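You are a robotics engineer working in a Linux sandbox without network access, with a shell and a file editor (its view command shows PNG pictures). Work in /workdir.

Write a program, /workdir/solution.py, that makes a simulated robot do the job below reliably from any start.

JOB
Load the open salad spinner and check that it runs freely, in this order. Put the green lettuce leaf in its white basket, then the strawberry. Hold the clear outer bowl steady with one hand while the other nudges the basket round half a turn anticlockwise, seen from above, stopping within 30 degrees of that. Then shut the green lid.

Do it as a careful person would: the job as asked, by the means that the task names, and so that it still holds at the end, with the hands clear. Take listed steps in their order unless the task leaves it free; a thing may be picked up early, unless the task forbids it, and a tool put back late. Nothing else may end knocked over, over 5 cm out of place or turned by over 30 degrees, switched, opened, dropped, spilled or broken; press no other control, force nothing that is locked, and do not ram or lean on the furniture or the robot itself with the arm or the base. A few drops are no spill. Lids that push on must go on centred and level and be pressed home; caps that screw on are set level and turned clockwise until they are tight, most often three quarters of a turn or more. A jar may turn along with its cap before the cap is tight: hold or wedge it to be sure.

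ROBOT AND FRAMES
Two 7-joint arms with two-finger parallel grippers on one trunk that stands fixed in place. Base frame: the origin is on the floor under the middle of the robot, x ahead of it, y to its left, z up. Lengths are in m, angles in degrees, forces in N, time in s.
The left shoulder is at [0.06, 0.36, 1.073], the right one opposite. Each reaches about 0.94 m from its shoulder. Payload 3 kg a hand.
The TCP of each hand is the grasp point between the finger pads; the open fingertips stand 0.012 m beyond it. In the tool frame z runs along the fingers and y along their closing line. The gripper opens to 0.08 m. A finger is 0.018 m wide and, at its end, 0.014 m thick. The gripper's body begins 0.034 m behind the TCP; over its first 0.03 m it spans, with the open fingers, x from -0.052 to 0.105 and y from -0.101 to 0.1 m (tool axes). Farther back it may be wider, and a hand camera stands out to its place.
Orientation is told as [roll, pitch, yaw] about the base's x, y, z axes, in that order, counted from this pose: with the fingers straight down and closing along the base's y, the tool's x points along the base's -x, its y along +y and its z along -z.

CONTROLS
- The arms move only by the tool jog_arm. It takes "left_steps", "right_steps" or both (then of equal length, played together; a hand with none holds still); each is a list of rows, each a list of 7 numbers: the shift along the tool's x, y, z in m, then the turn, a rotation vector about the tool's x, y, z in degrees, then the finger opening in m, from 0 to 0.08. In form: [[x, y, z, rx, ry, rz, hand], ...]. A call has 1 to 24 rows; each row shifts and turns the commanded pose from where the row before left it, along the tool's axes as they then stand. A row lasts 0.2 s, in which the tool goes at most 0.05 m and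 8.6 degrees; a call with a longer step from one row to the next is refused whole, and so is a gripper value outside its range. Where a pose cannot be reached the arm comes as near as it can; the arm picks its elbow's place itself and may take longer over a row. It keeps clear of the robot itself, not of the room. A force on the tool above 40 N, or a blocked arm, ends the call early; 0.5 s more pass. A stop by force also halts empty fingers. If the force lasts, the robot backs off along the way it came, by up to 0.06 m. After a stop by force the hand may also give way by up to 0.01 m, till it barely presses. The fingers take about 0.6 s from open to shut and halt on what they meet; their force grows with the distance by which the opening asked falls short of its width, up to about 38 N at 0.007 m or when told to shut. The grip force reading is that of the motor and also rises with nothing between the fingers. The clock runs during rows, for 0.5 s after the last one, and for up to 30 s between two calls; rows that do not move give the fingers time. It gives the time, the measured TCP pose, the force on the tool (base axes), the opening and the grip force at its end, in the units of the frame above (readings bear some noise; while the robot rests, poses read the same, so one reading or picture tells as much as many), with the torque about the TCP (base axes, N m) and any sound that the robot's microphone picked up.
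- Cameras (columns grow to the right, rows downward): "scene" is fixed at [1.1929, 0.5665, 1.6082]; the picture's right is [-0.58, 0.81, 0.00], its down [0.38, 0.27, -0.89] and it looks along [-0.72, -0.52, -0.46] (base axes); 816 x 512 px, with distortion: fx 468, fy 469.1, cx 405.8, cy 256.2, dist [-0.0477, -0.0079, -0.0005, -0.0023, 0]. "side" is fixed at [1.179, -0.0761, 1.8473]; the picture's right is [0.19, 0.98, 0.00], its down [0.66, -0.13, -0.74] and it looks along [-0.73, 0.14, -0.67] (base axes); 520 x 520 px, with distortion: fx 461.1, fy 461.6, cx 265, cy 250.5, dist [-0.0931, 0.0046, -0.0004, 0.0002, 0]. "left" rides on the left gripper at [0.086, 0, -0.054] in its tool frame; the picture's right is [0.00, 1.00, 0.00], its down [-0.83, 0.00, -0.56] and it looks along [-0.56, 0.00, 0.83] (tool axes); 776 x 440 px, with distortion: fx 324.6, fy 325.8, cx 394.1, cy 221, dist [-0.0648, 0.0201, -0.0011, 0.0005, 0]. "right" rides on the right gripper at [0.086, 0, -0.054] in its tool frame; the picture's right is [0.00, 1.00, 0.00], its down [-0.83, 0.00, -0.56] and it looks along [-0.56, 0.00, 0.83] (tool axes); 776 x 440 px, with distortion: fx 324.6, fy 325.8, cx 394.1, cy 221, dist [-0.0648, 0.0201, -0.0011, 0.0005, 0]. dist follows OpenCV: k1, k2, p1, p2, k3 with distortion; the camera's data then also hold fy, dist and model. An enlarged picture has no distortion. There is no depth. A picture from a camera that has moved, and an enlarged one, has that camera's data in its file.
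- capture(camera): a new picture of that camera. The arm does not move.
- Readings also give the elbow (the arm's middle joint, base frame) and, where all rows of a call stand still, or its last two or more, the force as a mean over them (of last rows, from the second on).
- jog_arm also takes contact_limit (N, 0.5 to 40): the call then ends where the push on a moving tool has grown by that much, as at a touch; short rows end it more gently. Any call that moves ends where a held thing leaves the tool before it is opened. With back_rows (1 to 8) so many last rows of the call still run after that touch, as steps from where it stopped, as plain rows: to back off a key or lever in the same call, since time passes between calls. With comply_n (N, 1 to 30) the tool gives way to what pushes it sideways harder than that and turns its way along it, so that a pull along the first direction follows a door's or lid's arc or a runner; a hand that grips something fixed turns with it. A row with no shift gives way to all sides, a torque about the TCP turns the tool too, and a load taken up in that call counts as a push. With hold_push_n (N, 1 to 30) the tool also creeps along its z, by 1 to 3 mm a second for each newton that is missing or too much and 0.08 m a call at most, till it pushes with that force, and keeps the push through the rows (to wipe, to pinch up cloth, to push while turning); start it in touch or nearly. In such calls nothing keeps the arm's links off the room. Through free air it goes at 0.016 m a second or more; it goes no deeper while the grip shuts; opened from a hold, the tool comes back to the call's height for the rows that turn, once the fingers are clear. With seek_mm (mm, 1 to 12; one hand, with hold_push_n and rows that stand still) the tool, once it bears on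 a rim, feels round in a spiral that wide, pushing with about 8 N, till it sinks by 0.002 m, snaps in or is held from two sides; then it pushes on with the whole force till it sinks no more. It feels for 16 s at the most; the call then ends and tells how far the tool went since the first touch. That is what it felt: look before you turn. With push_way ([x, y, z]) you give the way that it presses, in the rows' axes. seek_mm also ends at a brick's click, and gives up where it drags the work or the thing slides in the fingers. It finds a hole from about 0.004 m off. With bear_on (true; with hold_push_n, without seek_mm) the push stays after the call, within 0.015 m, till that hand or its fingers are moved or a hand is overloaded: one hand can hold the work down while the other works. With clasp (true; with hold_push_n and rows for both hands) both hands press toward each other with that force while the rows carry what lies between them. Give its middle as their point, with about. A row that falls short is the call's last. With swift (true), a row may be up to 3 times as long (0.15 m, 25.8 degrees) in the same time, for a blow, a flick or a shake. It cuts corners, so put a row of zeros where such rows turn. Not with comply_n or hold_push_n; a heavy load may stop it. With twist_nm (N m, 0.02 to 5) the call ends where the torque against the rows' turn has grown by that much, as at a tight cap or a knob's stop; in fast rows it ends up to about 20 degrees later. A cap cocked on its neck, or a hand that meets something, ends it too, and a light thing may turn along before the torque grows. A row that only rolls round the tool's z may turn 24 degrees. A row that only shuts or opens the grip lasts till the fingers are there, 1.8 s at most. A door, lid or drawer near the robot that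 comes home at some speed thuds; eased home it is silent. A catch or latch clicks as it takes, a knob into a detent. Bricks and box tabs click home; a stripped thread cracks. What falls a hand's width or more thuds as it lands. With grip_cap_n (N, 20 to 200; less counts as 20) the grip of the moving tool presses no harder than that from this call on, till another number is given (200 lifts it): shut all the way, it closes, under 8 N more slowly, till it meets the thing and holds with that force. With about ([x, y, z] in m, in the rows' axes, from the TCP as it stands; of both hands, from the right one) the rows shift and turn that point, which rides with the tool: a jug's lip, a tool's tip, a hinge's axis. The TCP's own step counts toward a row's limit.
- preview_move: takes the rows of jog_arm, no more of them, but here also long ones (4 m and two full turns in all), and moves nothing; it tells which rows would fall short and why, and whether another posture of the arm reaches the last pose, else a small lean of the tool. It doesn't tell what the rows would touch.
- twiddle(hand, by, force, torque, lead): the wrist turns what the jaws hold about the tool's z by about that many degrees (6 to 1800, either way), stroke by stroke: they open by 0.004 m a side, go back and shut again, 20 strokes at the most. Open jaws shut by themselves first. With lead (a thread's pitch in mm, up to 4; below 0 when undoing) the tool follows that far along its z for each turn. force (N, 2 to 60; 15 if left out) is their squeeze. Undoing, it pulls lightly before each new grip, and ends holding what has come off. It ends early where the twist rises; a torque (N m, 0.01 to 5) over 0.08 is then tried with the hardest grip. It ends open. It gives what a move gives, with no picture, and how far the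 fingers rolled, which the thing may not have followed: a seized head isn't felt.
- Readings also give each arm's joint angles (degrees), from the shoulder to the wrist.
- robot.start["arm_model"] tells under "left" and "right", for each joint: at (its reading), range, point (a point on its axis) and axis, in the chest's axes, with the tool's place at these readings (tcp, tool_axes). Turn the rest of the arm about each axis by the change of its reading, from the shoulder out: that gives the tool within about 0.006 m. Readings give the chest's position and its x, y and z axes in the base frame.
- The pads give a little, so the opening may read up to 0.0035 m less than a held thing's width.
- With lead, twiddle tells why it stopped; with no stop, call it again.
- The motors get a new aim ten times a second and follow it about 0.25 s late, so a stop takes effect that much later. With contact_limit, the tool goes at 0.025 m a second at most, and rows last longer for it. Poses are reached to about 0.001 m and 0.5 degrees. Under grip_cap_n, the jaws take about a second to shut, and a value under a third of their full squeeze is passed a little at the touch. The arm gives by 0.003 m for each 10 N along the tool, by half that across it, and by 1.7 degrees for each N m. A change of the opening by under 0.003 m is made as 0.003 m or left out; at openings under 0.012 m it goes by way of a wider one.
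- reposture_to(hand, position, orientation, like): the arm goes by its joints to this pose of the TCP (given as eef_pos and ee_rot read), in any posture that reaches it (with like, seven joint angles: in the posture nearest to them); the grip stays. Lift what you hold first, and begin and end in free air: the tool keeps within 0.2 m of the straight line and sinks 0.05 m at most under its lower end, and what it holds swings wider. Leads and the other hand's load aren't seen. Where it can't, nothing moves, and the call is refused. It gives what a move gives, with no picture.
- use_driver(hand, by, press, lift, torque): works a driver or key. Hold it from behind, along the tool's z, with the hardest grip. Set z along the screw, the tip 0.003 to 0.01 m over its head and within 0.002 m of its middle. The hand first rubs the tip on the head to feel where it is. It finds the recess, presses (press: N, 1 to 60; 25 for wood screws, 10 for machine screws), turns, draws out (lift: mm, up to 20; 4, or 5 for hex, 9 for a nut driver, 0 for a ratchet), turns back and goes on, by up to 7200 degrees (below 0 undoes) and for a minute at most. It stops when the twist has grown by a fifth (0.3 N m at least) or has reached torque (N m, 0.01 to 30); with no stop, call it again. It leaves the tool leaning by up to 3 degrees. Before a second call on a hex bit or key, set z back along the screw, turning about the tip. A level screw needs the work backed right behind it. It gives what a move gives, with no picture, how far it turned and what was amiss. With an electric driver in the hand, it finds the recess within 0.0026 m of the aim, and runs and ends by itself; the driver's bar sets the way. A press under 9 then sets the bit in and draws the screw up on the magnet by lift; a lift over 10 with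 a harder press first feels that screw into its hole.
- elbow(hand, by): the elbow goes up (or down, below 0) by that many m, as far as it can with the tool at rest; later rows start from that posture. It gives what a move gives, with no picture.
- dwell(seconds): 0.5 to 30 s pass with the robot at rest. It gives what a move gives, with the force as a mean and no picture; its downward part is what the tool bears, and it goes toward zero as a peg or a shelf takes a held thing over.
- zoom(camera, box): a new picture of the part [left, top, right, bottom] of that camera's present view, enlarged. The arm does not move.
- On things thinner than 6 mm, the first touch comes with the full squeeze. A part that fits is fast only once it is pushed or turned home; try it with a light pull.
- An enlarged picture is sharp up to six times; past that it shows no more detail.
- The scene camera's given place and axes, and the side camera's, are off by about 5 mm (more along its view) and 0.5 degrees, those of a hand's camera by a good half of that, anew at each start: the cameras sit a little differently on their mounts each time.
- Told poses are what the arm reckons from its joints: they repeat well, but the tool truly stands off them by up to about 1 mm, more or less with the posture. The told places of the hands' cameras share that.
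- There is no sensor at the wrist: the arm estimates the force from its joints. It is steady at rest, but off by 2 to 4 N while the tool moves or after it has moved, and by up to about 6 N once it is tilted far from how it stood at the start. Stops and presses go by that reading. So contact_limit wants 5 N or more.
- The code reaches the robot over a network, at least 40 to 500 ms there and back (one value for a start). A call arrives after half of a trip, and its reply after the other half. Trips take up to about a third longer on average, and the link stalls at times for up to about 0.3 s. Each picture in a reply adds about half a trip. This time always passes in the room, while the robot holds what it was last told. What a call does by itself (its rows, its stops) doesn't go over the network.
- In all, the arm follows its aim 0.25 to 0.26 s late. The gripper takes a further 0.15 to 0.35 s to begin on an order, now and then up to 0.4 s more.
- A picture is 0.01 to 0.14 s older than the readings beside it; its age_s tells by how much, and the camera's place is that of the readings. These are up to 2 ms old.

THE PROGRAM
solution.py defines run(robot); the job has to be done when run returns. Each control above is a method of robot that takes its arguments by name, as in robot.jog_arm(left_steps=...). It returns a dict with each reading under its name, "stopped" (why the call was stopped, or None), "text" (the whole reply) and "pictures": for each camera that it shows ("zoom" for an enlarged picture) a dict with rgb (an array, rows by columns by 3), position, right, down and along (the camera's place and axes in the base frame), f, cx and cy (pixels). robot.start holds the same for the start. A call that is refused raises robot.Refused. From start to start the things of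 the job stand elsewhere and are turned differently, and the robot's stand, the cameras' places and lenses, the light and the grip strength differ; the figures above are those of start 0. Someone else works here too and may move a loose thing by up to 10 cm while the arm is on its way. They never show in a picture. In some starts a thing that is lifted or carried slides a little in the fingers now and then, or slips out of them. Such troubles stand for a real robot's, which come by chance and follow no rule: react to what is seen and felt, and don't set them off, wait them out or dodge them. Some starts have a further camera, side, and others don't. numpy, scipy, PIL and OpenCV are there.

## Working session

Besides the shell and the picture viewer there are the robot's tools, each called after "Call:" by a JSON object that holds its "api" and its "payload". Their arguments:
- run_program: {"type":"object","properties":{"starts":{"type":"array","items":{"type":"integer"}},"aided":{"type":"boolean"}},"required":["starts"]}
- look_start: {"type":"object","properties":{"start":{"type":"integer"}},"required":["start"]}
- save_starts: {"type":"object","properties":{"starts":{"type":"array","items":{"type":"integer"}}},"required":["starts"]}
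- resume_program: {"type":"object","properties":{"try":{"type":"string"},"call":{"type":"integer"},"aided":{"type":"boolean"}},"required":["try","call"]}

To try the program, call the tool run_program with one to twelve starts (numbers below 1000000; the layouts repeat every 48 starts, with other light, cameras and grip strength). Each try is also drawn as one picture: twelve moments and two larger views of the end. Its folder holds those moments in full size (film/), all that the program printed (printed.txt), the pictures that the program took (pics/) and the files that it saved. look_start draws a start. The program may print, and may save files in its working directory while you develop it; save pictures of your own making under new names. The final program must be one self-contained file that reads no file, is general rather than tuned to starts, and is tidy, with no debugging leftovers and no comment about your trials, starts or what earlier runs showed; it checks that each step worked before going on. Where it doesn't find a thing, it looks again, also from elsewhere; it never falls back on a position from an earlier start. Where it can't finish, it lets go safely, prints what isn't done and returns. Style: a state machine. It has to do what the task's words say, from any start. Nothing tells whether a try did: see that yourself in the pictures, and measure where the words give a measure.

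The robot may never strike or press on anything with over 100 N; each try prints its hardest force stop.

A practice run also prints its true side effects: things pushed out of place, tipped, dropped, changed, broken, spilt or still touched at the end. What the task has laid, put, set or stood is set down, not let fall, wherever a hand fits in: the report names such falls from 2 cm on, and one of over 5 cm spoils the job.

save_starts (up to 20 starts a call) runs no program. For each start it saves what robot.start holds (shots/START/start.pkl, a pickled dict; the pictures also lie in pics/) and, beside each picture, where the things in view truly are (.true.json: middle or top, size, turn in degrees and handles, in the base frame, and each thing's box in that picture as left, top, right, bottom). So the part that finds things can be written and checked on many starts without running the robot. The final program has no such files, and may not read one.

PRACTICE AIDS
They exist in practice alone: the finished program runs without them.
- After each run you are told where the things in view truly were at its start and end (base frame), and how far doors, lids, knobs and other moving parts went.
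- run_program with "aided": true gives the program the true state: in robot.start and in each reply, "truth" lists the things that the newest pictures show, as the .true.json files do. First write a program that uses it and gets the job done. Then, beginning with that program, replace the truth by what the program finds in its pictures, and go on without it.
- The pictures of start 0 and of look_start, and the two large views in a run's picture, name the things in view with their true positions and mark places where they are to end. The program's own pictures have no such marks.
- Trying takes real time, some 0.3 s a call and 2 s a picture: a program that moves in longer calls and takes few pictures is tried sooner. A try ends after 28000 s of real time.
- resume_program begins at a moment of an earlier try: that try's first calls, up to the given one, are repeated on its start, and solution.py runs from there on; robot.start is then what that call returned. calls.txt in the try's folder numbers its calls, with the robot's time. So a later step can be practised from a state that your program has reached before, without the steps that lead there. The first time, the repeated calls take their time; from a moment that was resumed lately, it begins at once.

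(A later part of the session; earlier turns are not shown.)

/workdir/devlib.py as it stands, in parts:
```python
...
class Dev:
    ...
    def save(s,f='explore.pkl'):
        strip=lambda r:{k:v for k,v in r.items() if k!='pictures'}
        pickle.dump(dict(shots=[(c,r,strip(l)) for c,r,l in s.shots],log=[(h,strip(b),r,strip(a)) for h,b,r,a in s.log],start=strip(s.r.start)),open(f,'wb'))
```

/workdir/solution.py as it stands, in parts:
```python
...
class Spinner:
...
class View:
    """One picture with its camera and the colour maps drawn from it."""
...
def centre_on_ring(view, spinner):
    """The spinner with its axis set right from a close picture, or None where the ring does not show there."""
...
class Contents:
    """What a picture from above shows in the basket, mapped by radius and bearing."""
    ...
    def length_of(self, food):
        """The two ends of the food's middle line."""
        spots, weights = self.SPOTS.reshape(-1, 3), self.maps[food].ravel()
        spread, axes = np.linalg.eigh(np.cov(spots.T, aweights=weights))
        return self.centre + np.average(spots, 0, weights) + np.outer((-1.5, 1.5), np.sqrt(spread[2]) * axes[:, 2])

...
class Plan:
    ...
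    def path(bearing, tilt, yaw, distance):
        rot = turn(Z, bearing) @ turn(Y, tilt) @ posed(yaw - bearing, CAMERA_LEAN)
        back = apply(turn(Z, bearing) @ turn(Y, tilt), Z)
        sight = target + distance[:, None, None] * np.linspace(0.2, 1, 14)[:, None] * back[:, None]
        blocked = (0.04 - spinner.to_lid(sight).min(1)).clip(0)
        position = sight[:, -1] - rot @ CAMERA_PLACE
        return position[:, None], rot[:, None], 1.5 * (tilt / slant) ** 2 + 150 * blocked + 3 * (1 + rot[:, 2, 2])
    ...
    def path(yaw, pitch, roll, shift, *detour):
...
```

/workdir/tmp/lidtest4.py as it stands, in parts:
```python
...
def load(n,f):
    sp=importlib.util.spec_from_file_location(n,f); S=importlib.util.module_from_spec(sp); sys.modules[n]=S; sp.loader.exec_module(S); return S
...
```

View /workdir/tmp/sheet.png

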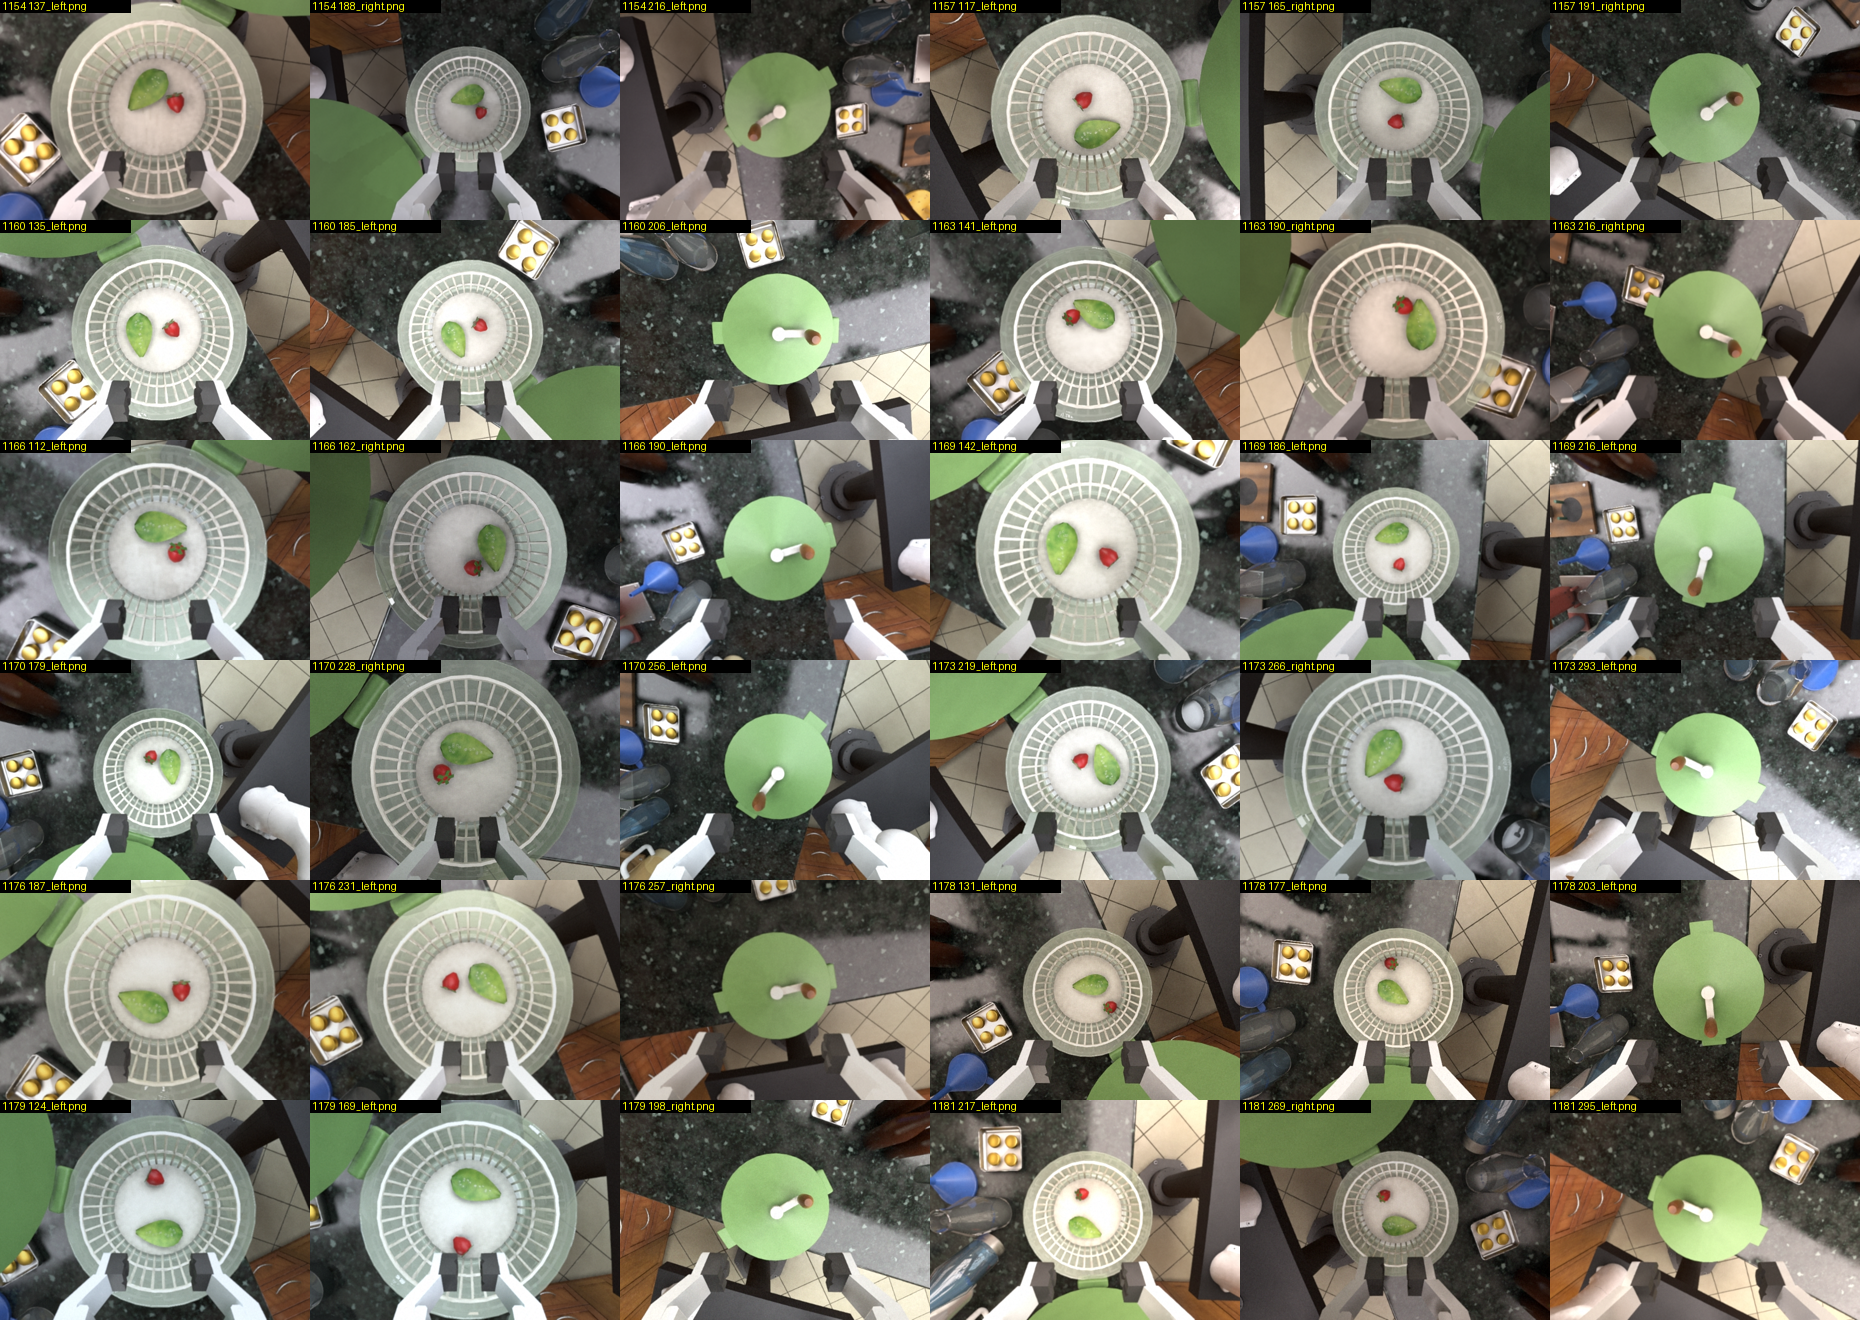

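View /workdir/runs/103_start1181/film.png

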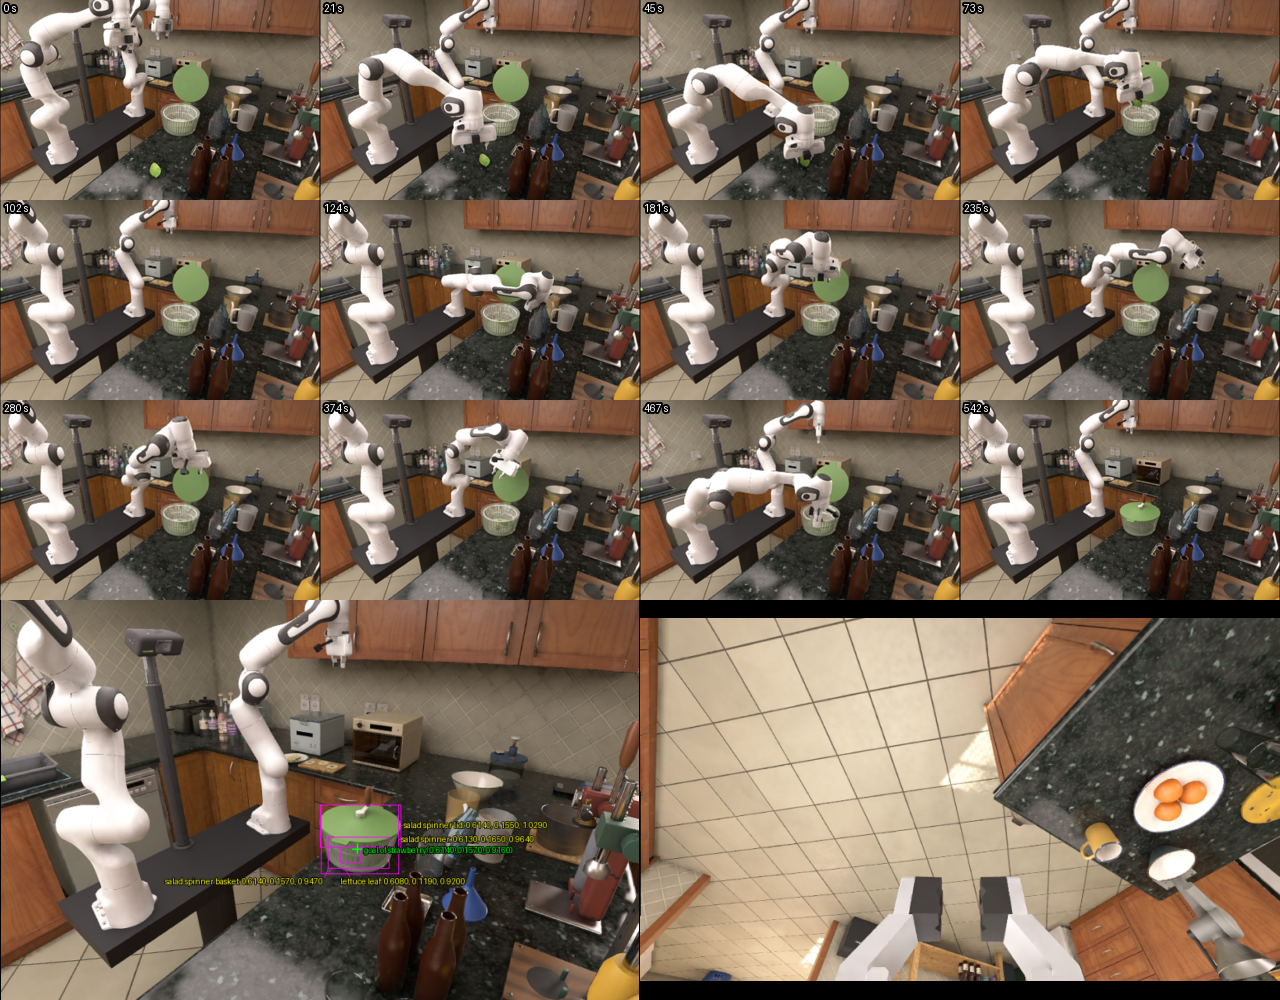

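```bash
cd /workdir && sed -n 420,800p solution.py
```

```text
            distance = (COUNTER_Z + food.height / 2 - view.position[2]) / sight[2]
            position = view.position + distance * sight
            axis = berry_axis(view, position, pixels) if distance < 0.3 else None
            outline = 4 * np.sqrt(np.linalg.eigvalsh(np.cov(unit(rays).T))[1:] + 1e-9)
            sizes = np.r_[2 * np.sqrt(solid.sum() / np.pi), outline] * distance
            misfit = np.log(sizes / (0.029, 0.027, 0.032)) / 0.3
        cut = near_lid[rows, columns].any() or not view.shows(pixels).all()
        weight = np.exp(-0.5 * (misfit ** 2).sum()) * (0.5 if cut else 1.0)
        if weight > 0.02 and position[0] > 0.1 and norm(position[:2]) < 1.25:
            found.append(Sighting(position, axis or 0.0, weight, axis is not None))
    return found


def find_food(views, food, spinner):
    """The place on the counter where most pictures agree that the food lies, or None."""
    seen = [(s, view) for view in views for s in sightings(view, food, spinner)
            if 0.1 < norm(s.position[:2] - spinner.centre[:2]) < 0.8]
    best = None
    for one, _ in seen:
        group = [(s, view) for s, view in seen if norm(s.position - one.position) < 0.04]
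        eyes = len({tuple(view.position.round(1)) for _, view in group})
        support = sum(s.weight for s, _ in group) + 0.3 * (eyes - 1)
        if support > 0.3 and (best is None or support > best.weight):
            trust = np.array([s.weight * ((view.position - s.position)[2] / norm(view.position - s.position) ** 2) ** 2
                              * (0.3 if view.fixed else 1.0) for s, view in group])
            axis = trust @ [s.axis_known * np.exp(2j * s.axis) for s, _ in group]
            position = np.average([s.position for s, _ in group], 0, trust)
            best = Sighting(position, np.angle(axis) / 2, support, axis != 0, eyes)
    return best


def between_fingers(view, food, position, rot):
    """Whether a hand's own picture shows this food between its pads."""
    spots = position + grid(*[np.linspace(-0.008, 0.008, 5)] * 2, [0.005]) @ rot.T
    return view.sample(view.colour_of(food).astype(np.float32), view.project(spots)).mean() > 0.15


class Contents:
    """What a picture from above shows in the basket, mapped by radius and bearing."""
    RADII, BEARINGS = np.arange(0.001, 0.088, 0.002), rad(np.arange(360.0))
    SPOTS = RADII[:, None, None] * heading(BEARINGS)
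    AREAS = RADII[:, None] * 0.002 * rad(1)

    def __init__(self, view, spinner):
        self.centre, self.maps = spinner.centre, {}
        for food, mask in ((LEAF, view.leafy & ~hidden_by_lid(view, spinner)), (BERRY, view.red)):
            pixels = view.project(spinner.centre + self.SPOTS + (FLOOR_Z + food.height / 2) * Z)
            share = view.sample(mask.astype(np.float32), pixels) * view.shows(pixels)
            self.maps[food] = share * self.AREAS / (np.pi / 4 * food.length * food.width)

    def holds(self, food):
        return self.maps[food].sum() > 0.25

    def length_of(self, food):
        """The two ends of the food's middle line."""
        spots, weights = self.SPOTS.reshape(-1, 3), self.maps[food].ravel()
        spread, axes = np.linalg.eigh(np.cov(spots.T, aweights=weights))
        return self.centre + np.average(spots, 0, weights) + np.outer((-1.5, 1.5), np.sqrt(spread[2]) * axes[:, 2])

    def turned_since(self, before, expected):
        """The angle near the expected one by which the contents have gone round, anticlockwise."""
        match = 0.1 * np.cos(self.BEARINGS - expected)
        for food, worth in ((LEAF, 1.0), (BERRY, 0.5)):
            now, then = (np.fft.rfft(np.sqrt(contents.maps[food])) for contents in (self, before))
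            match = match + worth * np.fft.irfft(now * then.conj()).sum(0)
        return expected + wrap(self.BEARINGS[np.argmax(match)] - expected)


# ---------------------------------------------------------------- the arms and what is round them

def mirrored(spheres, signs):
    return np.r_[spheres, spheres * (*signs, 1)]


# The right arm's links behind joints 3 to 6, from the shoulder, with the arm straight up.  The left is mirrored.
LINKS = {2: beads(((0, 0, 0.14), (0, 0, 0.22), 0.065, 2), ((0.05, 0.04, 0.28), (0.083, 0.055, 0.316), 0.062, 2)),
         3: beads(((0.083, -0.055, 0.316), (0.03, -0.025, 0.38), 0.062, 2), ((0, 0, 0.385), (0, 0, 0.48), 0.062, 3)),
         4: beads(((0, 0.025, 0.53), (0, 0.07, 0.57), 0.045, 2), ((0, 0.085, 0.61), (0, 0.09, 0.65), 0.036, 2),
                  ((0, 0.075, 0.70), (0, 0.03, 0.70), 0.056, 2)),
         5: beads(((0, -0.005, 0.70), (-0.045, 0, 0.70), 0.052, 2), ((-0.088, 0, 0.665), (-0.088, 0, 0.715), 0.054, 2))}
# The gripper without its fingers, in the tool frame.
PALM = np.r_[
    beads(((0, -0.084, -0.052), (0, 0.084, -0.052), 0.018, 13), ((0, -0.068, -0.09), (0, 0.068, -0.09), 0.03, 5),
          ((-0.036, 0, -0.061), (-0.036, 0, -0.072), 0.018, 2), ((0.045, 0, -0.098), (0.07, 0, -0.086), 0.016, 2),
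          ((0.092, 0, -0.068), (0.092, 0, -0.068), 0.022, 1), ((0, 0, -0.125), (0, 0, -0.155), 0.048, 2)),
    mirrored(beads(((0, 0.084, -0.068), (0, 0.084, -0.10), 0.0185, 3),
                   ((-0.011, 0.094, -0.042), (0.011, 0.094, -0.042), 0.006, 2),
                   ((-0.048, 0.012, -0.05), (-0.048, 0.012, -0.05), 0.005, 1)), (1, -1, 1))]
BULGE = beads(((-0.012, 0.06, -0.135), (0.012, 0.06, -0.135), 0.028, 2))      # on the left wrist; mirrored on the right
# The whole hand, coarsely.
HULL = beads(((0, -0.072, -0.072), (0, 0.072, -0.072), 0.044, 4), ((0.092, 0, -0.068), (0.092, 0, -0.068), 0.024, 1),
             ((0, 0, -0.135), (0, 0, -0.135), 0.06, 1), ((0, -0.015, -0.012), (0, 0.015, -0.012), 0.025, 2))
FINGER = beads(((0, 0.007, 0.003), (0, 0.008, -0.009), 0.009, 2), ((0, 0.013, -0.024), (0, 0.013, -0.024), 0.013, 1))
ROOMY_RANGES = rad([[-120, 120], [-85, 92], [-150, 150], [34, 165], [-155, 155], [-25, 170], [-200, 110]])


class Arm:
    """One arm's kinematics, for many postures at once."""

    def __init__(self, hand, start):
        model = start["arm_model"][hand]
        chest, axes = np.array(start["chest position"]), np.array(start["chest axes"])
        self.hand, self.side = hand, 1 if hand == "left" else -1
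        self.points, self.axes = chest + np.array(model["point"]) @ axes, unit(np.array(model["axis"]) @ axes)
        rots, shifts = self.frames(-rad(model["at"]))
        self.tcp = rots[6] @ (chest + np.array(model["tcp"]) @ axes) + shifts[6]
        self.tool = rots[6] @ (np.array(model["tool_axes"]) @ axes).T
        self.points, self.axes = apply(rots, self.points) + shifts, apply(rots, self.axes)
        self.shoulder = self.points[0]
        self.links = {joint: spheres * (1, -self.side, 1, 1) + (*self.shoulder, 0) for joint, spheres in LINKS.items()}
        self.palm = np.r_[PALM, BULGE * (1, self.side, 1, 1)]
        self.radii = np.concatenate([spheres[:, 3] for spheres in LINKS.values()])
        self.senses = np.sign(self.axes.sum(1))
        self.low, self.high = np.clip(ROOMY_RANGES.T, *rad(model["range"]).T)

    def frames(self, q):
        """The rotations and shifts that take each link from the straight arm to these postures."""
        rots, shifts = [np.eye(3)], [np.zeros(3)]
        for joint in range(7):
            rots.append(rots[-1] @ turn(self.axes[joint], q[..., joint]))
            shifts.append(shifts[-1] + (rots[-2] - rots[-1]) @ self.points[joint])
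        return np.stack(rots[1:], -3), np.stack(shifts[1:], -2)

    def pose(self, q, frames=None):
        rots, shifts = frames or self.frames(q)
        return rots[..., 6, :, :] @ self.tcp + shifts[..., 6, :], rots[..., 6, :, :] @ self.tool

    def reach(self, q, position, rot, steps, free=False):
        """Move postures to poses by the least joint motion.  Gives them, and by how much they miss."""
        for step in range(steps + 1):
            rots, shifts = self.frames(q)
            tcp, tool = self.pose(q, (rots, shifts))
            swing = np.cross(tool, rot, axis=-2).sum(-1) / 2
            angle = np.arctan2(norm(swing), ((tool * rot).sum((-1, -2)) - 1) / 2)
            error = np.concatenate([position - tcp, 0.2 * angle[..., None] * unit(swing)], -1)
            if step == steps:
                return q, norm(error)
            axes = apply(rots, self.axes)
            levers = tcp[..., None, :] - apply(rots, self.points) - shifts
            effect = np.concatenate([np.cross(axes, levers), 0.2 * axes], -1)
            damping = (1e-5 + 0.05 * norm(error) ** 2)[..., None, None] * np.eye(6)
            change = (effect @ np.linalg.solve(effect.swapaxes(-1, -2) @ effect + damping, error[..., None]))[..., 0]
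            q = q + change if free else np.clip(q + change, self.low, self.high)

    def follow(self, q, positions, rots):
        """The postures that jogging through these poses leads to, and the worst miss or overrun of a range."""
        postures, fault = [], 0
        for i in range(positions.shape[-2]):
            q, miss = self.reach(q, positions[..., i, :], rots[..., i, :, :], 2, free=True)
            postures.append(q)
            fault = np.maximum(fault, miss + 0.1 * np.maximum(self.low - q, q - self.high).max(-1).clip(0))
        return np.stack(postures, -2), fault

    def guesses(self, rng, positions):
        """Postures with the elbow up that point roughly at these places."""
        q = rng.normal(rad([0, 35, 0, 80, 0, 80, -45]), rad([30, 20, 45, 20, 60, 40, 90]), (len(positions), 7))
        way = positions - self.shoulder
        q[:, 0] += self.senses[0] * np.arctan2(way[:, 1], way[:, 0]) - 0.5 * q[:, 2]
        return np.clip(q, self.low, self.high)

    def spheres(self, q, *on_tool):
        """Centres and radii of the spheres round the links, and of each further set that rides on the tool."""
        rots, shifts = self.frames(q)
        tcp, tool = self.pose(q, (rots, shifts))
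        links = np.concatenate([s[:, :3] @ rots[..., j, :, :].swapaxes(-1, -2) + shifts[..., j, None, :]
                                for j, s in self.links.items()], -2)
        riders = [(s[:, :3] @ tool.swapaxes(-1, -2) + tcp[..., None, :], s[:, 3]) for s in on_tool]
        return [(links, self.radii), *riders]

    def outline(self, q):
        """Coarse spheres round the arm in one posture, or in several."""
        return np.vstack([np.c_[centres.reshape(-1, 3), np.resize(radii, centres.size // 3)]
                          for centres, radii in self.spheres(q, HULL)])


def to_spheres(points, spheres):
    if not len(spheres):
        return np.ones(points.shape[:-1])
    return (cdist(spheres[:, :3], points.reshape(-1, 3)) - spheres[:, 3:]).min(0).reshape(points.shape[:-1])


class World:
    """What one arm has to keep clear of.

    Beyond the job's things the counter bears others that are not modelled, so straying there counts as a risk.
    """
    TRUNK = np.r_[beads(((-0.05, 0, 0.8), (-0.05, 0, 1.45), 0.05, 9)),
                  beads(((-0.04, -0.06, 1.49), (-0.04, 0.06, 1.49), 0.06, 3)),
                  mirrored(beads(((0.06, 0.36, 0.85), (0.06, 0.36, 0.95), 0.09, 2)), (1, -1, 1))]
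    CLUTTER_Z = COUNTER_Z + 0.26
    WAYS = heading(np.linspace(0, 2 * np.pi, 24, endpoint=False))

    def __init__(self, arm, other_arm, spinner, lying=(), free_spots=()):
        self.arm, self.spinner = arm, spinner
        self.robot = np.r_[other_arm, self.TRUNK]
        self.lying = np.array(lying)
        free = np.array([[*arm.shoulder, 0.5], [*arm.shoulder * (1, -1, 1), 0.5], [*spinner.centre, LID_R + 0.06],
                         *([*spot, 0.06] for spot in free_spots)])
        self.bounds = (self.WAYS @ free[:, :3].T + free[:, 3]).max(1, keepdims=True)

    def stray(self, *parts):
        """How far these sets of spheres reach into space where other things may stand."""
        stray = 0
        for centres, radii in parts:
            beyond = (self.WAYS @ centres.reshape(-1, 3).T - self.bounds).max(0).reshape(centres.shape[:-1]) + radii
            depth = np.maximum(np.minimum(beyond, self.CLUTTER_Z - centres[..., 2] + radii), beyond - 0.17)
            stray = np.maximum(stray, depth.max(-1))
        return stray

    def judge(self, q, opening, load=(), touches="", lid=None, leeway=np.inf):
        """For each posture: the least room beyond the needed margins, and a cost for narrow or risky places."""
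        fingers = np.vstack([mirrored(FINGER + (0, opening / 2, 0, 0), (1, -1, 1)), *load])
        links, hull, palm, fingers = self.arm.spheres(q, HULL, self.arm.palm, fingers)
        lid = None if lid is None else lid[..., None]
        things = {"counter": lambda p: np.minimum(p[..., 2] - COUNTER_Z, to_spheres(p, self.lying) - 0.004),
                  "bowl": self.spinner.to_bowl, "lid": lambda p: self.spinner.to_lid(p, lid) - 0.005}

        def room(part, *distances):
            return np.minimum.reduce([(distance(part[0]) - part[1]).min(-1) for distance in distances])

        untouched = [distance for name, distance in things.items() if name != touches]
        close = np.minimum(room(palm, *things.values()), room(fingers, *untouched)) - 0.003
        wide = np.minimum.reduce([room(links, things["counter"]) - 0.022,
                                  room(links, things["bowl"], things["lid"]) - 0.010,
                                  room(hull, lambda p: norm(p - self.arm.shoulder) - 0.16),
                                  *(room(part, lambda p: to_spheres(p, self.robot)) - 0.02 for part in (links, hull))])
        stray = self.stray(links, hull)
        unease = 0.6 * np.exp(-close.clip(0) / 0.005) + 1.5 * np.exp(-wide.clip(0) / 0.015) + (stray / 0.03) ** 2
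        return np.minimum.reduce([close, wide, leeway - stray]), unease


# ---------------------------------------------------------------- planning

@dataclass(frozen=True)
class Move:
    """A family of tool paths.  path(*numbers) gives positions, rotations and a cost of its own."""
    path: object
    bounds: list
    opening: float
    load: object = ()                 # spheres round what the fingers hold (tool frame)
    touches: str = ""                 # what the fingers may touch
    lid: object = None                # gives the lid's angles along the path, where the move changes them
    leeway: float = np.inf            # how far the arm may stray


@dataclass(frozen=True)
class Plan:
    hand: str
    numbers: np.ndarray
    positions: np.ndarray
    rots: np.ndarray
    postures: np.ndarray
    cost: float
    fault: float                      # by how much it misses a pose or cuts into a margin

    @property
    def sound(self):
        return self.fault < 0.0006

    @property
    def usable(self):
        return self.fault < 0.004

    @property
    def rank(self):
        return self.cost if self.sound else 1000 + self.fault


def joint_rank(plans):
    """Orders sets of plans by their worst fault, and the sound ones by cost."""
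    return max(0 if plan.sound else plan.fault for plan in plans), sum(plan.cost for plan in plans)


def effort(change):
    return norm(change * (1.0, 1.0, 0.8, 0.8, 0.5, 0.5, 0.3))


def assess(world, move, numbers, seeds, present, steps):
    """Plans for these members of a move's family, each begun in the posture that its seed leads to."""
    positions, rots, cost = move.path(*numbers.T)
    first, _ = world.arm.reach(seeds, positions[:, 0], rots[:, 0], steps)
    postures, fault = world.arm.follow(first, positions, rots)
    slack, unease = np.full(len(numbers), -0.1), np.zeros(len(numbers))
    near = np.flatnonzero(fault <= max(0.03, np.quantile(fault, 0.1)))
    lid = move.lid and move.lid(*numbers[near].T)
    room, narrow = world.judge(postures[near], move.opening, move.load, move.touches, lid, move.leeway)
    slack[near], unease[near] = room.min(1), narrow.max(1) + 0.6 * np.exp(-room[:, 0].clip(0) / 0.015)
    cost = cost + unease + 0.25 * effort(first - present) + 0.3 * effort(np.diff(postures, axis=1)).sum(1)
    fault = fault + (-slack).clip(0)
    return [Plan(world.arm.hand, *plan) for plan in zip(numbers, positions, rots, postures, cost, fault)]


def sample(world, move, present, rng, fine=150):
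    """Plans from all over a move's family, the most promising first.  A fault is fined at that rate."""
    low, high = np.array(move.bounds).T
    numbers = rng.uniform(low, high, (2000, len(low)))
    plans = assess(world, move, numbers, world.arm.guesses(rng, move.path(*numbers.T)[0][:, 0]), present, 14)
    return sorted(plans, key=lambda plan: plan.cost + fine * plan.fault)


def refine(world, move, leaders, present, rng, fine=150, spread=0.12):
    """The best plan that an evolution strategy finds from these; the weaker lines die out on the way."""
    low, high = np.array(move.bounds).T
    scale = np.r_[np.minimum(high - low, 2.0), 3.0]      # the last number swivels the elbow
    tribes = [(0.0, plan.numbers, plan.postures[0], spread ** 2 * np.eye(len(scale))) for plan in leaders]
    fittest = []
    for generation in range(32):
        if generation in (6, 12, 20):
            tribes = sorted(tribes, key=lambda tribe: tribe[0])[:(len(tribes) + 1) // 2]
            if generation > 6 and min(plan.rank for plan in fittest) < 1.2:
                break
        size = min(256 // len(tribes), 48)
        _, means, postures, spreads = (np.array(part) for part in zip(*tribes))
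        steps = rng.normal(size=(len(tribes), size, len(scale))) @ np.linalg.cholesky(spreads).swapaxes(1, 2)
        numbers = (means[:, None] + steps[..., :-1] * scale[:-1]).clip(low, high).reshape(-1, len(low))
        seeds = (postures[:, None] + steps[..., -1:] * scale[-1] * np.eye(7)[2]).reshape(-1, 7)
        plans = assess(world, move, numbers, seeds, present, 5)
        fittest.append(min(plans, key=lambda plan: plan.rank))
        fitness = np.reshape([plan.cost + fine * 1.1 ** (generation + 3) * plan.fault for plan in plans], (-1, size))
        for i, elite in enumerate(np.argsort(fitness)[:, :size // 4]):
            chosen = [plans[i * size + k] for k in elite]
            tribes[i] = (fitness[i, elite].mean(), np.mean([plan.numbers for plan in chosen], 0), chosen[0].postures[0],
                         0.65 * spreads[i] + 0.38 * steps[i, elite].T @ steps[i, elite] / len(elite))
    return min(fittest, key=lambda plan: plan.rank)


def search(world, move, present, rng):
    """The best plan for a move, from leaders in unlike postures.  A hard move gets further goes."""
    best = None
    for fine, good_enough in ((150, 4), (300, 1000), (3000, 1000), (3000, np.inf)):
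        leaders = []
        for plan in sample(world, move, present, rng, fine)[:300]:
            if len(leaders) < 16 and all(effort(plan.postures[0] - other.postures[0]) > 0.45 for other in leaders):
                leaders.append(plan)
        best = min(filter(None, (best, refine(world, move, leaders, present, rng, fine))), key=lambda plan: plan.rank)
        if best.rank < good_enough or best.fault > 0.03:
            return best


def route(world, start, goal, rng, opening, load=()):
    """Postures from start to goal, joined by straight joint moves that keep clear.  None if none is found."""
    arm = world.arm
    ends = np.array([start, goal])
    least = min(0.006, world.judge(ends, opening, load)[0].min() - 0.002)
    places = arm.pose(ends)[0] + 1e-6 * np.eye(2, 3)

    def risk(q):
        room, unease = world.judge(q, opening, load)
        tcp, tool = arm.pose(q)
        cost = unease + 6 * np.exp(-room.clip(0) / 0.015) + 2 * (1 + tool[..., 2, 2])
        if len(load):                 # carry it low, and over the counter between the two ends
            cost = cost + (to_segment(tcp, *places) / 0.1) ** 2
        return np.where(room >= least, cost, np.inf)

    def cheapest(nodes, joins):
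        """The cheapest chain from the first node to the last along these joins, with its price."""
        i, j = np.nonzero(np.triu(joins | joins.T, 1))
        lengths, prices = effort(nodes[j] - nodes[i]), np.zeros(joins.shape)
        for part in np.array_split(np.arange(len(i)), len(i) // 300 + 1):
            counts = (lengths[part] / 0.035).astype(int) + 2
            q = np.vstack([np.linspace(nodes[i[k]], nodes[j[k]], count) for k, count in zip(part, counts)])
            risks = np.add.reduceat(risk(q), np.cumsum(counts) - counts) / counts
            prices[i[part], j[part]] = np.where(np.isfinite(risks), 0.25 + lengths[part] * (1 + risks), 0)
        reached, before = dijkstra(prices, directed=False, indices=len(nodes) - 1, return_predecessors=True)
        chain = [0]
        while before[chain[-1]] >= 0:
            chain.append(before[chain[-1]])
        return nodes[chain], reached[0]

    def shortened(chain):
        """The chain, improved by trying postures near it."""
        for spread in (0.15, 0.08):
            nodes = np.repeat(chain, [1] + [9] * (len(chain) - 2) + [1], 0)
            loose = np.r_[False, (np.diff(nodes, axis=0) == 0).all(1)]
            nodes[loose] = (nodes[loose] + spread * rng.normal(size=nodes[loose].shape)).clip(arm.low, arm.high)
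            stage = np.cumsum(~loose)
            chain, _ = cheapest(nodes, np.isin(stage[:, None] - stage, (1, 2)) | np.outer(~loose, ~loose))
        return chain

    chain, price = cheapest(ends, np.ones((2, 2), bool))
    if price < 0.4 + 2 * effort(goal - start):
```

```bash
cd /workdir && sed -n 800,1080p solution.py; ls src tmp | head -150 | tr '\n' ' '; cat build.py
```

```text
    if price < 0.4 + 2 * effort(goal - start):
        return chain
    for count, spread in ((150, 0.05), (500, 0.13), (800, 0.16), (1200, 0.22)):
        share = rng.uniform(-0.2, 1.2, (count, 1)).clip(0, 1)
        scatter = spread * rng.random((count, 1)) * rng.normal(0, (2, 2, 3, 2, 3, 3, 7), (count, 7))
        aside = spread * np.c_[rng.normal(0, 0.8, (count, 2)), rng.uniform(-0.3, 3, count)]
        nodes = (start + share * (goal - start) + scatter).clip(arm.low, arm.high)
        nodes = arm.reach(nodes, places[0] + share * (places[1] - places[0]) + aside, arm.pose(nodes)[1], 6)[0]
        nodes = np.r_[[start], nodes[np.isfinite(risk(nodes))], [goal]]
        order = np.argsort(np.argsort(effort(nodes[:, None] - nodes)))
        chain, price = cheapest(nodes, order <= np.r_[100, np.full(len(nodes) - 2, 7), 100][:, None])
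        if np.isfinite(price):
            return shortened(chain)
    return None


# ---------------------------------------------------------------- the moves

CAMERA_PLACE = np.array([0.086, 0, -0.0545])
CAMERA_LEAN = rad(34.2)               # of a hand camera's view from the tool's z
ALL_ROUND = (-3.6, 3.6)
STROKE = rad(30)
TAB_GRIP, TAB_RISE = 0.275, 0.003     # where the fingers take the tab: from the hinge, and toward the lid's top


def posed(yaw, pitch=0.0, roll=0.0):
    """Fingers down, then leant about their closing line (pitch) and across it (roll), then turned."""
    return turn(Z, yaw) @ turn(Y, pitch) @ turn(X, roll) @ FINGERS_DOWN


def lowest_corner(rot, width):
    """How far fingertips that span this width reach below the TCP."""
    return np.abs(rot[..., 2, :]) @ (FINGER_HALF, width / 2, FINGERTIP)


def looking(target, spinner, distances, slant):
    """Aim the hand's camera at a target, with a clear line of sight."""
    def path(bearing, tilt, yaw, distance):
        rot = turn(Z, bearing) @ turn(Y, tilt) @ posed(yaw - bearing, CAMERA_LEAN)
        back = apply(turn(Z, bearing) @ turn(Y, tilt), Z)
        sight = target + distance[:, None, None] * np.linspace(0.2, 1, 14)[:, None] * back[:, None]
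        blocked = (0.04 - spinner.to_lid(sight).min(1)).clip(0)
        position = sight[:, -1] - rot @ CAMERA_PLACE
        return position[:, None], rot[:, None], 1.5 * (tilt / slant) ** 2 + 150 * blocked + 3 * (1 + rot[:, 2, 2])
    return Move(path, [ALL_ROUND, (0, slant), ALL_ROUND, distances], 0.08)


def grasping(food, seen, leeway):
    """Come down on food that lies on the counter, with the fingers to either side of its length.

    A grip far off square tends to squeeze the food out, so it is allowed only once much leeway has not helped.
    """
    opening, limit = min(food.length + 0.025, 0.08), rad(45) + 10 * max(leeway - 0.08, 0)

    def path(yaw, pitch, roll, shift, *detour):
        off = seen.axis_known * wrap(2 * yaw) / 2
        rot = posed(seen.axis + yaw - off + off.clip(-limit, limit), pitch, roll)
        position = seen.position + shift[:, None] * heading(seen.axis) - 0.005 * rot[..., 2]
        position[:, 2] = np.maximum(position[:, 2], COUNTER_Z + 0.0015 + lowest_corner(rot, opening + 0.028))
        leg = apply(rot, np.stack(detour, -1) - 0.075 * Z)
        leg[:, 2] = leg[:, 2].clip(0)
        hover = -0.035 * rot[..., 2]
        hover[:, 2] = hover[:, 2].clip(food.height + 0.008)
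        positions = (position[:, None] + np.array([1, 0.66, 0.33, 0, 0, 0])[:, None] * leg[:, None]
                     + np.array([1, 1, 1, 1, 0.5, 0])[:, None] * hover[:, None])
        cost = ((pitch / lean) ** 2 + (roll / rad(12)) ** 2 + (shift / 0.002) ** 2 + (off / food.askew) ** 2
                + (norm(np.stack(detour, -1)) / 0.06) ** 2)
        return positions, np.repeat(rot[:, None], 6, 1), cost
    lean, roll, shift = (rad(28), 0.0, 0.008) if food is LEAF else (rad(45), rad(12), 0.0)
    bounds = [ALL_ROUND, (-rad(70), rad(70)), (-roll, roll), (-shift, shift), (-0.05, 0.06), (-0.07, 0.07), (0, 0.05)]
    return Move(path, bounds, opening, touches="counter", leeway=leeway)


def placing(food, load, spinner, taken=()):
    """Reach as deep into the basket as the hand fits, near its middle and beside what lies there."""
    length = unit(load[-1, :3] - load[0, :3])

    def path(yaw, pitch, roll, along, across, height):
        rot = posed(yaw, pitch, roll)
        position = spinner.centre + apply(turn(Z, yaw), np.stack([along, across + 0.096 * roll, height], -1))
        drop = (position + 0.006 * rot[..., 2]) * (1, 1, 0)
        off = norm(drop - spinner.centre)
        cost = 90 * (height - 0.955).clip(0) + 200 * (off - (0.04 if food is LEAF else 0.028)).clip(0)
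        if food is LEAF:
            cost = cost + 40 * (0.028 - off).clip(0) + (rot[:, 2] @ length / 0.65) ** 4
        for a, b in taken:
            cost = cost + 40 * (0.04 - to_segment(drop, a, b)).clip(0)
        lift = np.linspace(1, 0, 7)[:, None] ** 1.5 * (RIM_Z + 0.035 + food.reach - height)[:, None, None] * Z
        return position[:, None] + lift, np.repeat(rot[:, None], 7, 1), cost
    bounds = [ALL_ROUND, (-rad(48), rad(48)), (-rad(30), rad(30)), (-0.055, 0.055), (-0.025, 0.025), (0.95, 1.035)]
    return Move(path, bounds, food.width + 0.012, load)


def holding(spinner, asides=ALL_ROUND):
    """Pinch the bowl's rim square on one of its flats, so that it is not twisted, and above the basket's ring."""
    def path(aside, flip, pitch):
        bearing = spinner.facing + FLAT * (aside // FLAT + 0.5)
        rot = turn(Z, bearing) @ turn(Y, WALL_LEAN) @ posed(np.where(flip > 0, np.pi / 2, -np.pi / 2), pitch)
        above = lowest_corner(rot, 0.0)[:, None] - 0.006
        position = spinner.centre + (RIM_R + np.tan(WALL_LEAN) * above) * heading(bearing) + (RIM_Z + above) * Z
        positions = position[:, None] - np.array([[0.07], [0.045], [0.02], [0]]) * rot[:, None, :, 2]
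        return positions, np.repeat(rot[:, None], 4, 1), (pitch / rad(20)) ** 2
    return Move(path, [asides, (-1, 1), (-rad(35), rad(35))], 0.018, touches="bowl")


def nudging(spinner):
    """Rest the shut fingertips on the basket's ring and take it along, anticlockwise."""
    def path(bearing, yaw, lean, sway):
        bearings = bearing[:, None] + STROKE * np.array([-0.5, -0.5, -0.5, -0.17, 0.17, 0.5, 0.5])
        local = turn(Y, lean) @ turn(X, sway) @ posed(yaw)
        tip = FINGERTIP * local[..., 2]
        width = np.abs(local[:, 0, :2]) @ (FINGER_HALF, 0.014)
        offset = (RING_R - (width - 0.006).clip(0) / 2)[:, None] * X - tip
        offset[:, 2] = RING_TOP + lowest_corner(local, 0.028)
        positions = spinner.centre + apply(turn(Z, bearings), offset[:, None])
        positions[..., 2] += (0.06, 0.015, 0, 0, 0, 0, 0.015)
        return positions, turn(Z, bearings) @ local[:, None], (lean / rad(12)) ** 2 + (sway / rad(25)) ** 2
    return Move(path, [ALL_ROUND, ALL_ROUND, (-rad(20), rad(20)), (-rad(40), rad(40))], 0.0, touches="bowl")


def shutting(spinner, ends):
    """Take the lid's tab by its side edges and lead it down; the pads swivel on it as the hand's angle changes."""
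    share = np.r_[0, 0, np.linspace(0, 1, 10), 1]
    backed = np.r_[0.06, 0.03, np.zeros(10), 0.05][:, None]

    def lid(end, *_):
        return spinner.lid + share * (end - spinner.lid)[:, None]

    def path(end, flip, first, middle, last, roll):
        hinge, radial, lateral, top = spinner.frame(lid(end))
        swivel = first[:, None] + share * (last - first)[:, None] + 4 * share * (1 - share) * middle[:, None]
        back = np.cos(swivel)[..., None] * top + np.sin(swivel)[..., None] * radial
        closing = np.where(flip > 0, 1, -1)[:, None, None] * lateral + 0 * back
        rots = np.stack([np.cross(back, closing), closing, -back], -1) @ turn(X, roll)[:, None]
        cost = (10 * (end - ends[0]) + 1.0 * (end > ends[0] + 0.01) + 0.3 * np.abs(np.diff(swivel)).sum(1)
                + 50 * (np.abs(swivel - rad(90)).max(1) - rad(125)).clip(0) + (roll / rad(8)) ** 2)
        return hinge + TAB_GRIP * radial + TAB_RISE * top - backed * rots[..., 2], rots, cost
    bounds = [ends, (-1, 1), (-rad(35), rad(215)), (-rad(45), rad(45)), (-rad(35), rad(215)), (-rad(12), rad(12))]
    return Move(path, bounds, TAB_WIDTH + 0.02, touches="lid", lid=lid)


def resting(arm, outward=55):
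    """A high posture, turned by so many degrees to the arm's own side."""
    return rad([arm.senses[0] * arm.side * outward, -25, 0, 82, 0, 122, 0])


# ---------------------------------------------------------------- the robot

JAW_STEP = 0.003                      # the fingers make no smaller steps
SLIP = "held thing left"              # in the reason for a stop; it also comes where a light grip only slackens


def degrees_between(rot, other):
    """The turn from one rotation to another, as a rotation vector in the first one's axes."""
    return Rotation.from_matrix(rot.T @ other).as_rotvec(degrees=True)


class Rig:
    """The robot, with its newest readings and what its hands were last told."""

    def __init__(self, robot):
        self.robot, self.readings = robot, robot.start
        pictures = robot.start["pictures"]
        self.arms = {hand: Arm(hand, robot.start) for hand in HANDS}
        self.told = {hand: self.pose(hand) for hand in HANDS}
        self.opening = {hand: min(self.gap(hand), 0.08) for hand in HANDS}
        self.mounts = {hand: mount_error(pictures[hand], *self.pose(hand)) for hand in HANDS}
        self.fixed_cameras = [camera for camera in pictures if camera not in HANDS]
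        self.first_views = [self.view_of(camera, picture) for camera, picture in pictures.items()]

    def read(self, hand, name):
        return np.array(self.readings[f"{hand}_{name}"], float)[()]

    def pose(self, hand):
        rot = Rotation.from_euler("xyz", self.read(hand, "ee_rot"), degrees=True).as_matrix()
        return self.read(hand, "eef_pos"), rot @ FINGERS_DOWN

    def gap(self, hand):
        return self.read(hand, "finger_gap")

    def posture(self, hand):
        return rad(self.read(hand, "joint angles"))

    def view_of(self, camera, picture):
        if camera in HANDS:
            return View(picture, self.pose(camera)[1] @ self.mounts[camera])
        return View(picture, fixed=True)

    def view(self, camera):
        reply = self.robot.capture(camera=camera)
        return self.view_of(camera, reply["pictures"][camera])

    def fixed_views(self):
        return [self.view(camera) for camera in self.fixed_cameras]

    def call(self, hand, goal, control, /, **arguments):
        """Run a control that takes a hand to a pose.  Gives why it did not get there, or None."""
        self.readings = getattr(self.robot, control)(**arguments)
        position, rot = self.pose(hand)
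        off = norm(position - goal[0]) + 0.0017 * norm(degrees_between(rot, goal[1]))
        why = self.readings["stopped"] or (f"the {hand} hand fell short" if off > 0.012 else None)
        self.told[hand] = (position, rot) if why else goal
        return why

    def jog(self, hand, positions, rots, step=0.025, **options):
        """Take a hand along straight lines through these poses.  Gives why it stopped, or None."""
        here, facing = self.told[hand]
        rows = []
        for position, rot in zip(positions, rots):
            count = int(max(norm(position - here) / step, norm(degrees_between(facing, rot)) / 5)) + 1
            for left in range(count, 0, -1):
                shift = ((position - here) @ facing / left).round(4)
                swing = (degrees_between(facing, rot) / left).round(1)
                here, facing = here + facing @ shift, facing @ Rotation.from_rotvec(swing, degrees=True).as_matrix()
                rows.append(([*shift.tolist(), *swing.tolist(), self.opening[hand]], (here, facing)))
        for first in range(0, len(rows), 24):
            steps, poses = zip(*rows[first:first + 24])
            why = self.call(hand, poses[-1], "jog_arm", **{f"{hand}_steps": list(steps)}, **options)
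            if why:
                return why
        return None

    def move(self, hand, positions, rots, **options):
        """As jog, where nothing should stop the hand."""
        why = self.jog(hand, positions, rots, **options)
        if why:
            raise Trouble(why)

    def pause(self, seconds):
        self.readings = self.robot.dwell(seconds=seconds)

    def grip(self, hand, opening):
        """Set the fingers' opening, with the grip capped as low as it goes.  Gives the grip force."""
        self.opening[hand] = float(np.clip(opening, 0, 0.08))
        rows = [[0.0] * 6 + [self.opening[hand]]] * 3
        self.call(hand, self.told[hand], "jog_arm", grip_cap_n=20, **{f"{hand}_steps": rows})
        return self.read(hand, "grasp_force")

    def narrow(self, hand):
        """Close the fingers by their smallest step, which a slightly smaller order is rounded up to.

        Gives the grip force: where there is any, as a mean of several readings.
        """
        forces = [self.grip(hand, self.gap(hand) - JAW_STEP + 0.0004)]
        while 0.4 < np.mean(forces) < 2.5 and len(forces) < 5:
            self.pause(0.5)
            forces.append(self.read(hand, "grasp_force"))
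        return np.mean(forces)

    def swing(self, hand, q, retries=3):
        """Take an arm to a nearby posture by a straight joint move: in halves if refused, and on after a slip."""
        position, rot = self.arms[hand].pose(q)
        orientation = Rotation.from_matrix(rot @ FINGERS_DOWN).as_euler("xyz", degrees=True)
        try:
            why = self.call(hand, (position, rot), "reposture_to", hand=hand, position=position.tolist(),
                            orientation=orientation.tolist(), like=np.degrees(q).tolist())
        except self.robot.Refused:
            if not retries:
                raise
            self.swing(hand, (self.posture(hand) + q) / 2, retries - 1)
            return self.swing(hand, q, retries - 1)
        if why and SLIP in why and retries:
            self.swing(hand, q, retries - 1)
        elif why:
            raise Trouble(why)


# ---------------------------------------------------------------- the job

OTHER = {"left": "right", "right": "left"}
TOUCH = 6.0                           # N: what stops a guarded move
DRAG = 12.0                           # N: what stops a nudge that has caught on something
GENTLE = 1.2                          # N: a grip that holds the food, well short of denting it
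FAINT = 0.8                           # N: the least grip force that tells of something between the fingers
LEEWAY = 0.05                         # how far a hand that takes food may at first reach past what is known to be free
LEEWAY_STEP = 0.005
PATIENCE = 20                         # how often a state may be entered, for each food and after them
LOOKOUTS = [(hand, outward) for outward in (0, -30, 35) for hand in HANDS]
SURROUNDINGS = np.array([(0, 0.25, 0), (0, -0.25, 0), (0, 0.45, 0), (0, -0.45, 0), (-0.2, 0, 0), (0.2, 0, 0)])


src: a_base.py b_vision.py c_arm.py d_moves.py e_rig.py f_job.py z_dev.py  tmp: a.png a.txt b.png b.txt berries.pkl berries2.pkl cand.py dev_040.py dev_042.py dev_043.py dev_047.py e0.png e1.png e10.png e11.png e2.png e3.png e4.png e5.png e6.png e7.png e8.png e9.png final_048.py final_052.py final_064.py final_067.py final_069.py final_078.py final_101.py leafrays.pkl leafstat.py leaves.png lidchk.py lidtest.py lidtest2.py lidtest3.py lidtest4.py look068.png look069.png look071.png look078.png m.png m_scene_0.png m_scene_12.png m_scene_18.png m_scene_6.png mk.py mk3.sh o1 o1.txt o2 o2.txt old_solution.py pa.txt pb.txt probe.py ringtest.py ringtest2.py routes.pkl s493.png s510.png s52a.png s52b.png sheet.png sheet.py sheet52.py slips.png sph.png src_052 src_060 src_062 src_064 src_067 src_078 src_v1 src_v2 t10.out t13a.txt t13b.txt top.png v.png v1.png v1007.png v1018.png v2.png v648.png v741.png x1.py x2.py x3.py xhead.py import sys,glob,re
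dev='final' not in sys.argv
fs=sorted(glob.glob('/workdir/src/*.py'))
s=''.join(open(f).read() for f in fs if dev or not f.endswith('z_dev.py'))
if not dev: s=''.join(l for l in s.splitlines(True) if not l.rstrip().endswith('# dev'))
open('/workdir/solution.py','w').write(s); compile(s,'s','exec'); print(len(s.splitlines()),'lines')
```

```bash
cd /workdir && cat > tmp/l1181.py <<'E'
from PIL import Image, ImageDraw
d='runs/103_start1181/pics/'
fs=['014_side.png','015_side.png','085_left.png','091_side.png','114_left.png','120_left.png','122_side.png','127_left.png','130_left.png','136_side.png','137_left.png','290_side.png']
import os
fs=[f for f in fs if os.path.exists(d+f)]
W,H=480,340
s=Image.new('RGB',(W*4,H*3))
for i,f in enumerate(fs):
    im=Image.open(d+f).convert('RGB')
    if 'side' in f: im=im.crop((200,130,520,400))
    im=im.resize((W,H)); dr=ImageDraw.Draw(im); dr.rectangle([0,0,110,12],fill='black'); dr.text((2,0),f,fill='yellow')
    s.paste(im,(i%4*W,i//4*H))
s.save('tmp/l1181.png')
E
python tmp/l1181.py
cat > tmp/m1169.py <<'E'
import json, numpy as np, cv2, sys
from PIL import Image
sys.path.insert(0,'.')
import solution as S
d='runs/103_start1169/pics/'
for f in ('142_left','186_left'):
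    p=json.load(open(d+f+'.json')); p['rgb']=np.array(Image.open(d+f+'.png').convert('RGB'))
    v=S.View(p); sp=S.centre_on_ring(v,S.Spinner(np.array([0.724,0.034,0]),np.radians(72)))
    c=S.Contents(v,sp)
    for food in (S.LEAF,S.BERRY):
        m=c.length_of(food).mean(0)-sp.centre
        print(f,food.name,'r %.3f bearing %.1f'%(np.hypot(*m[:2]),np.degrees(np.arctan2(m[1],m[0]))))
E
python tmp/m1169.py
```

```text
142_left lettuce leaf r 0.046 bearing 112.8
142_left strawberry r 0.034 bearing -79.0
186_left lettuce leaf r 0.044 bearing -68.9
186_left strawberry r 0.035 bearing 101.8
```

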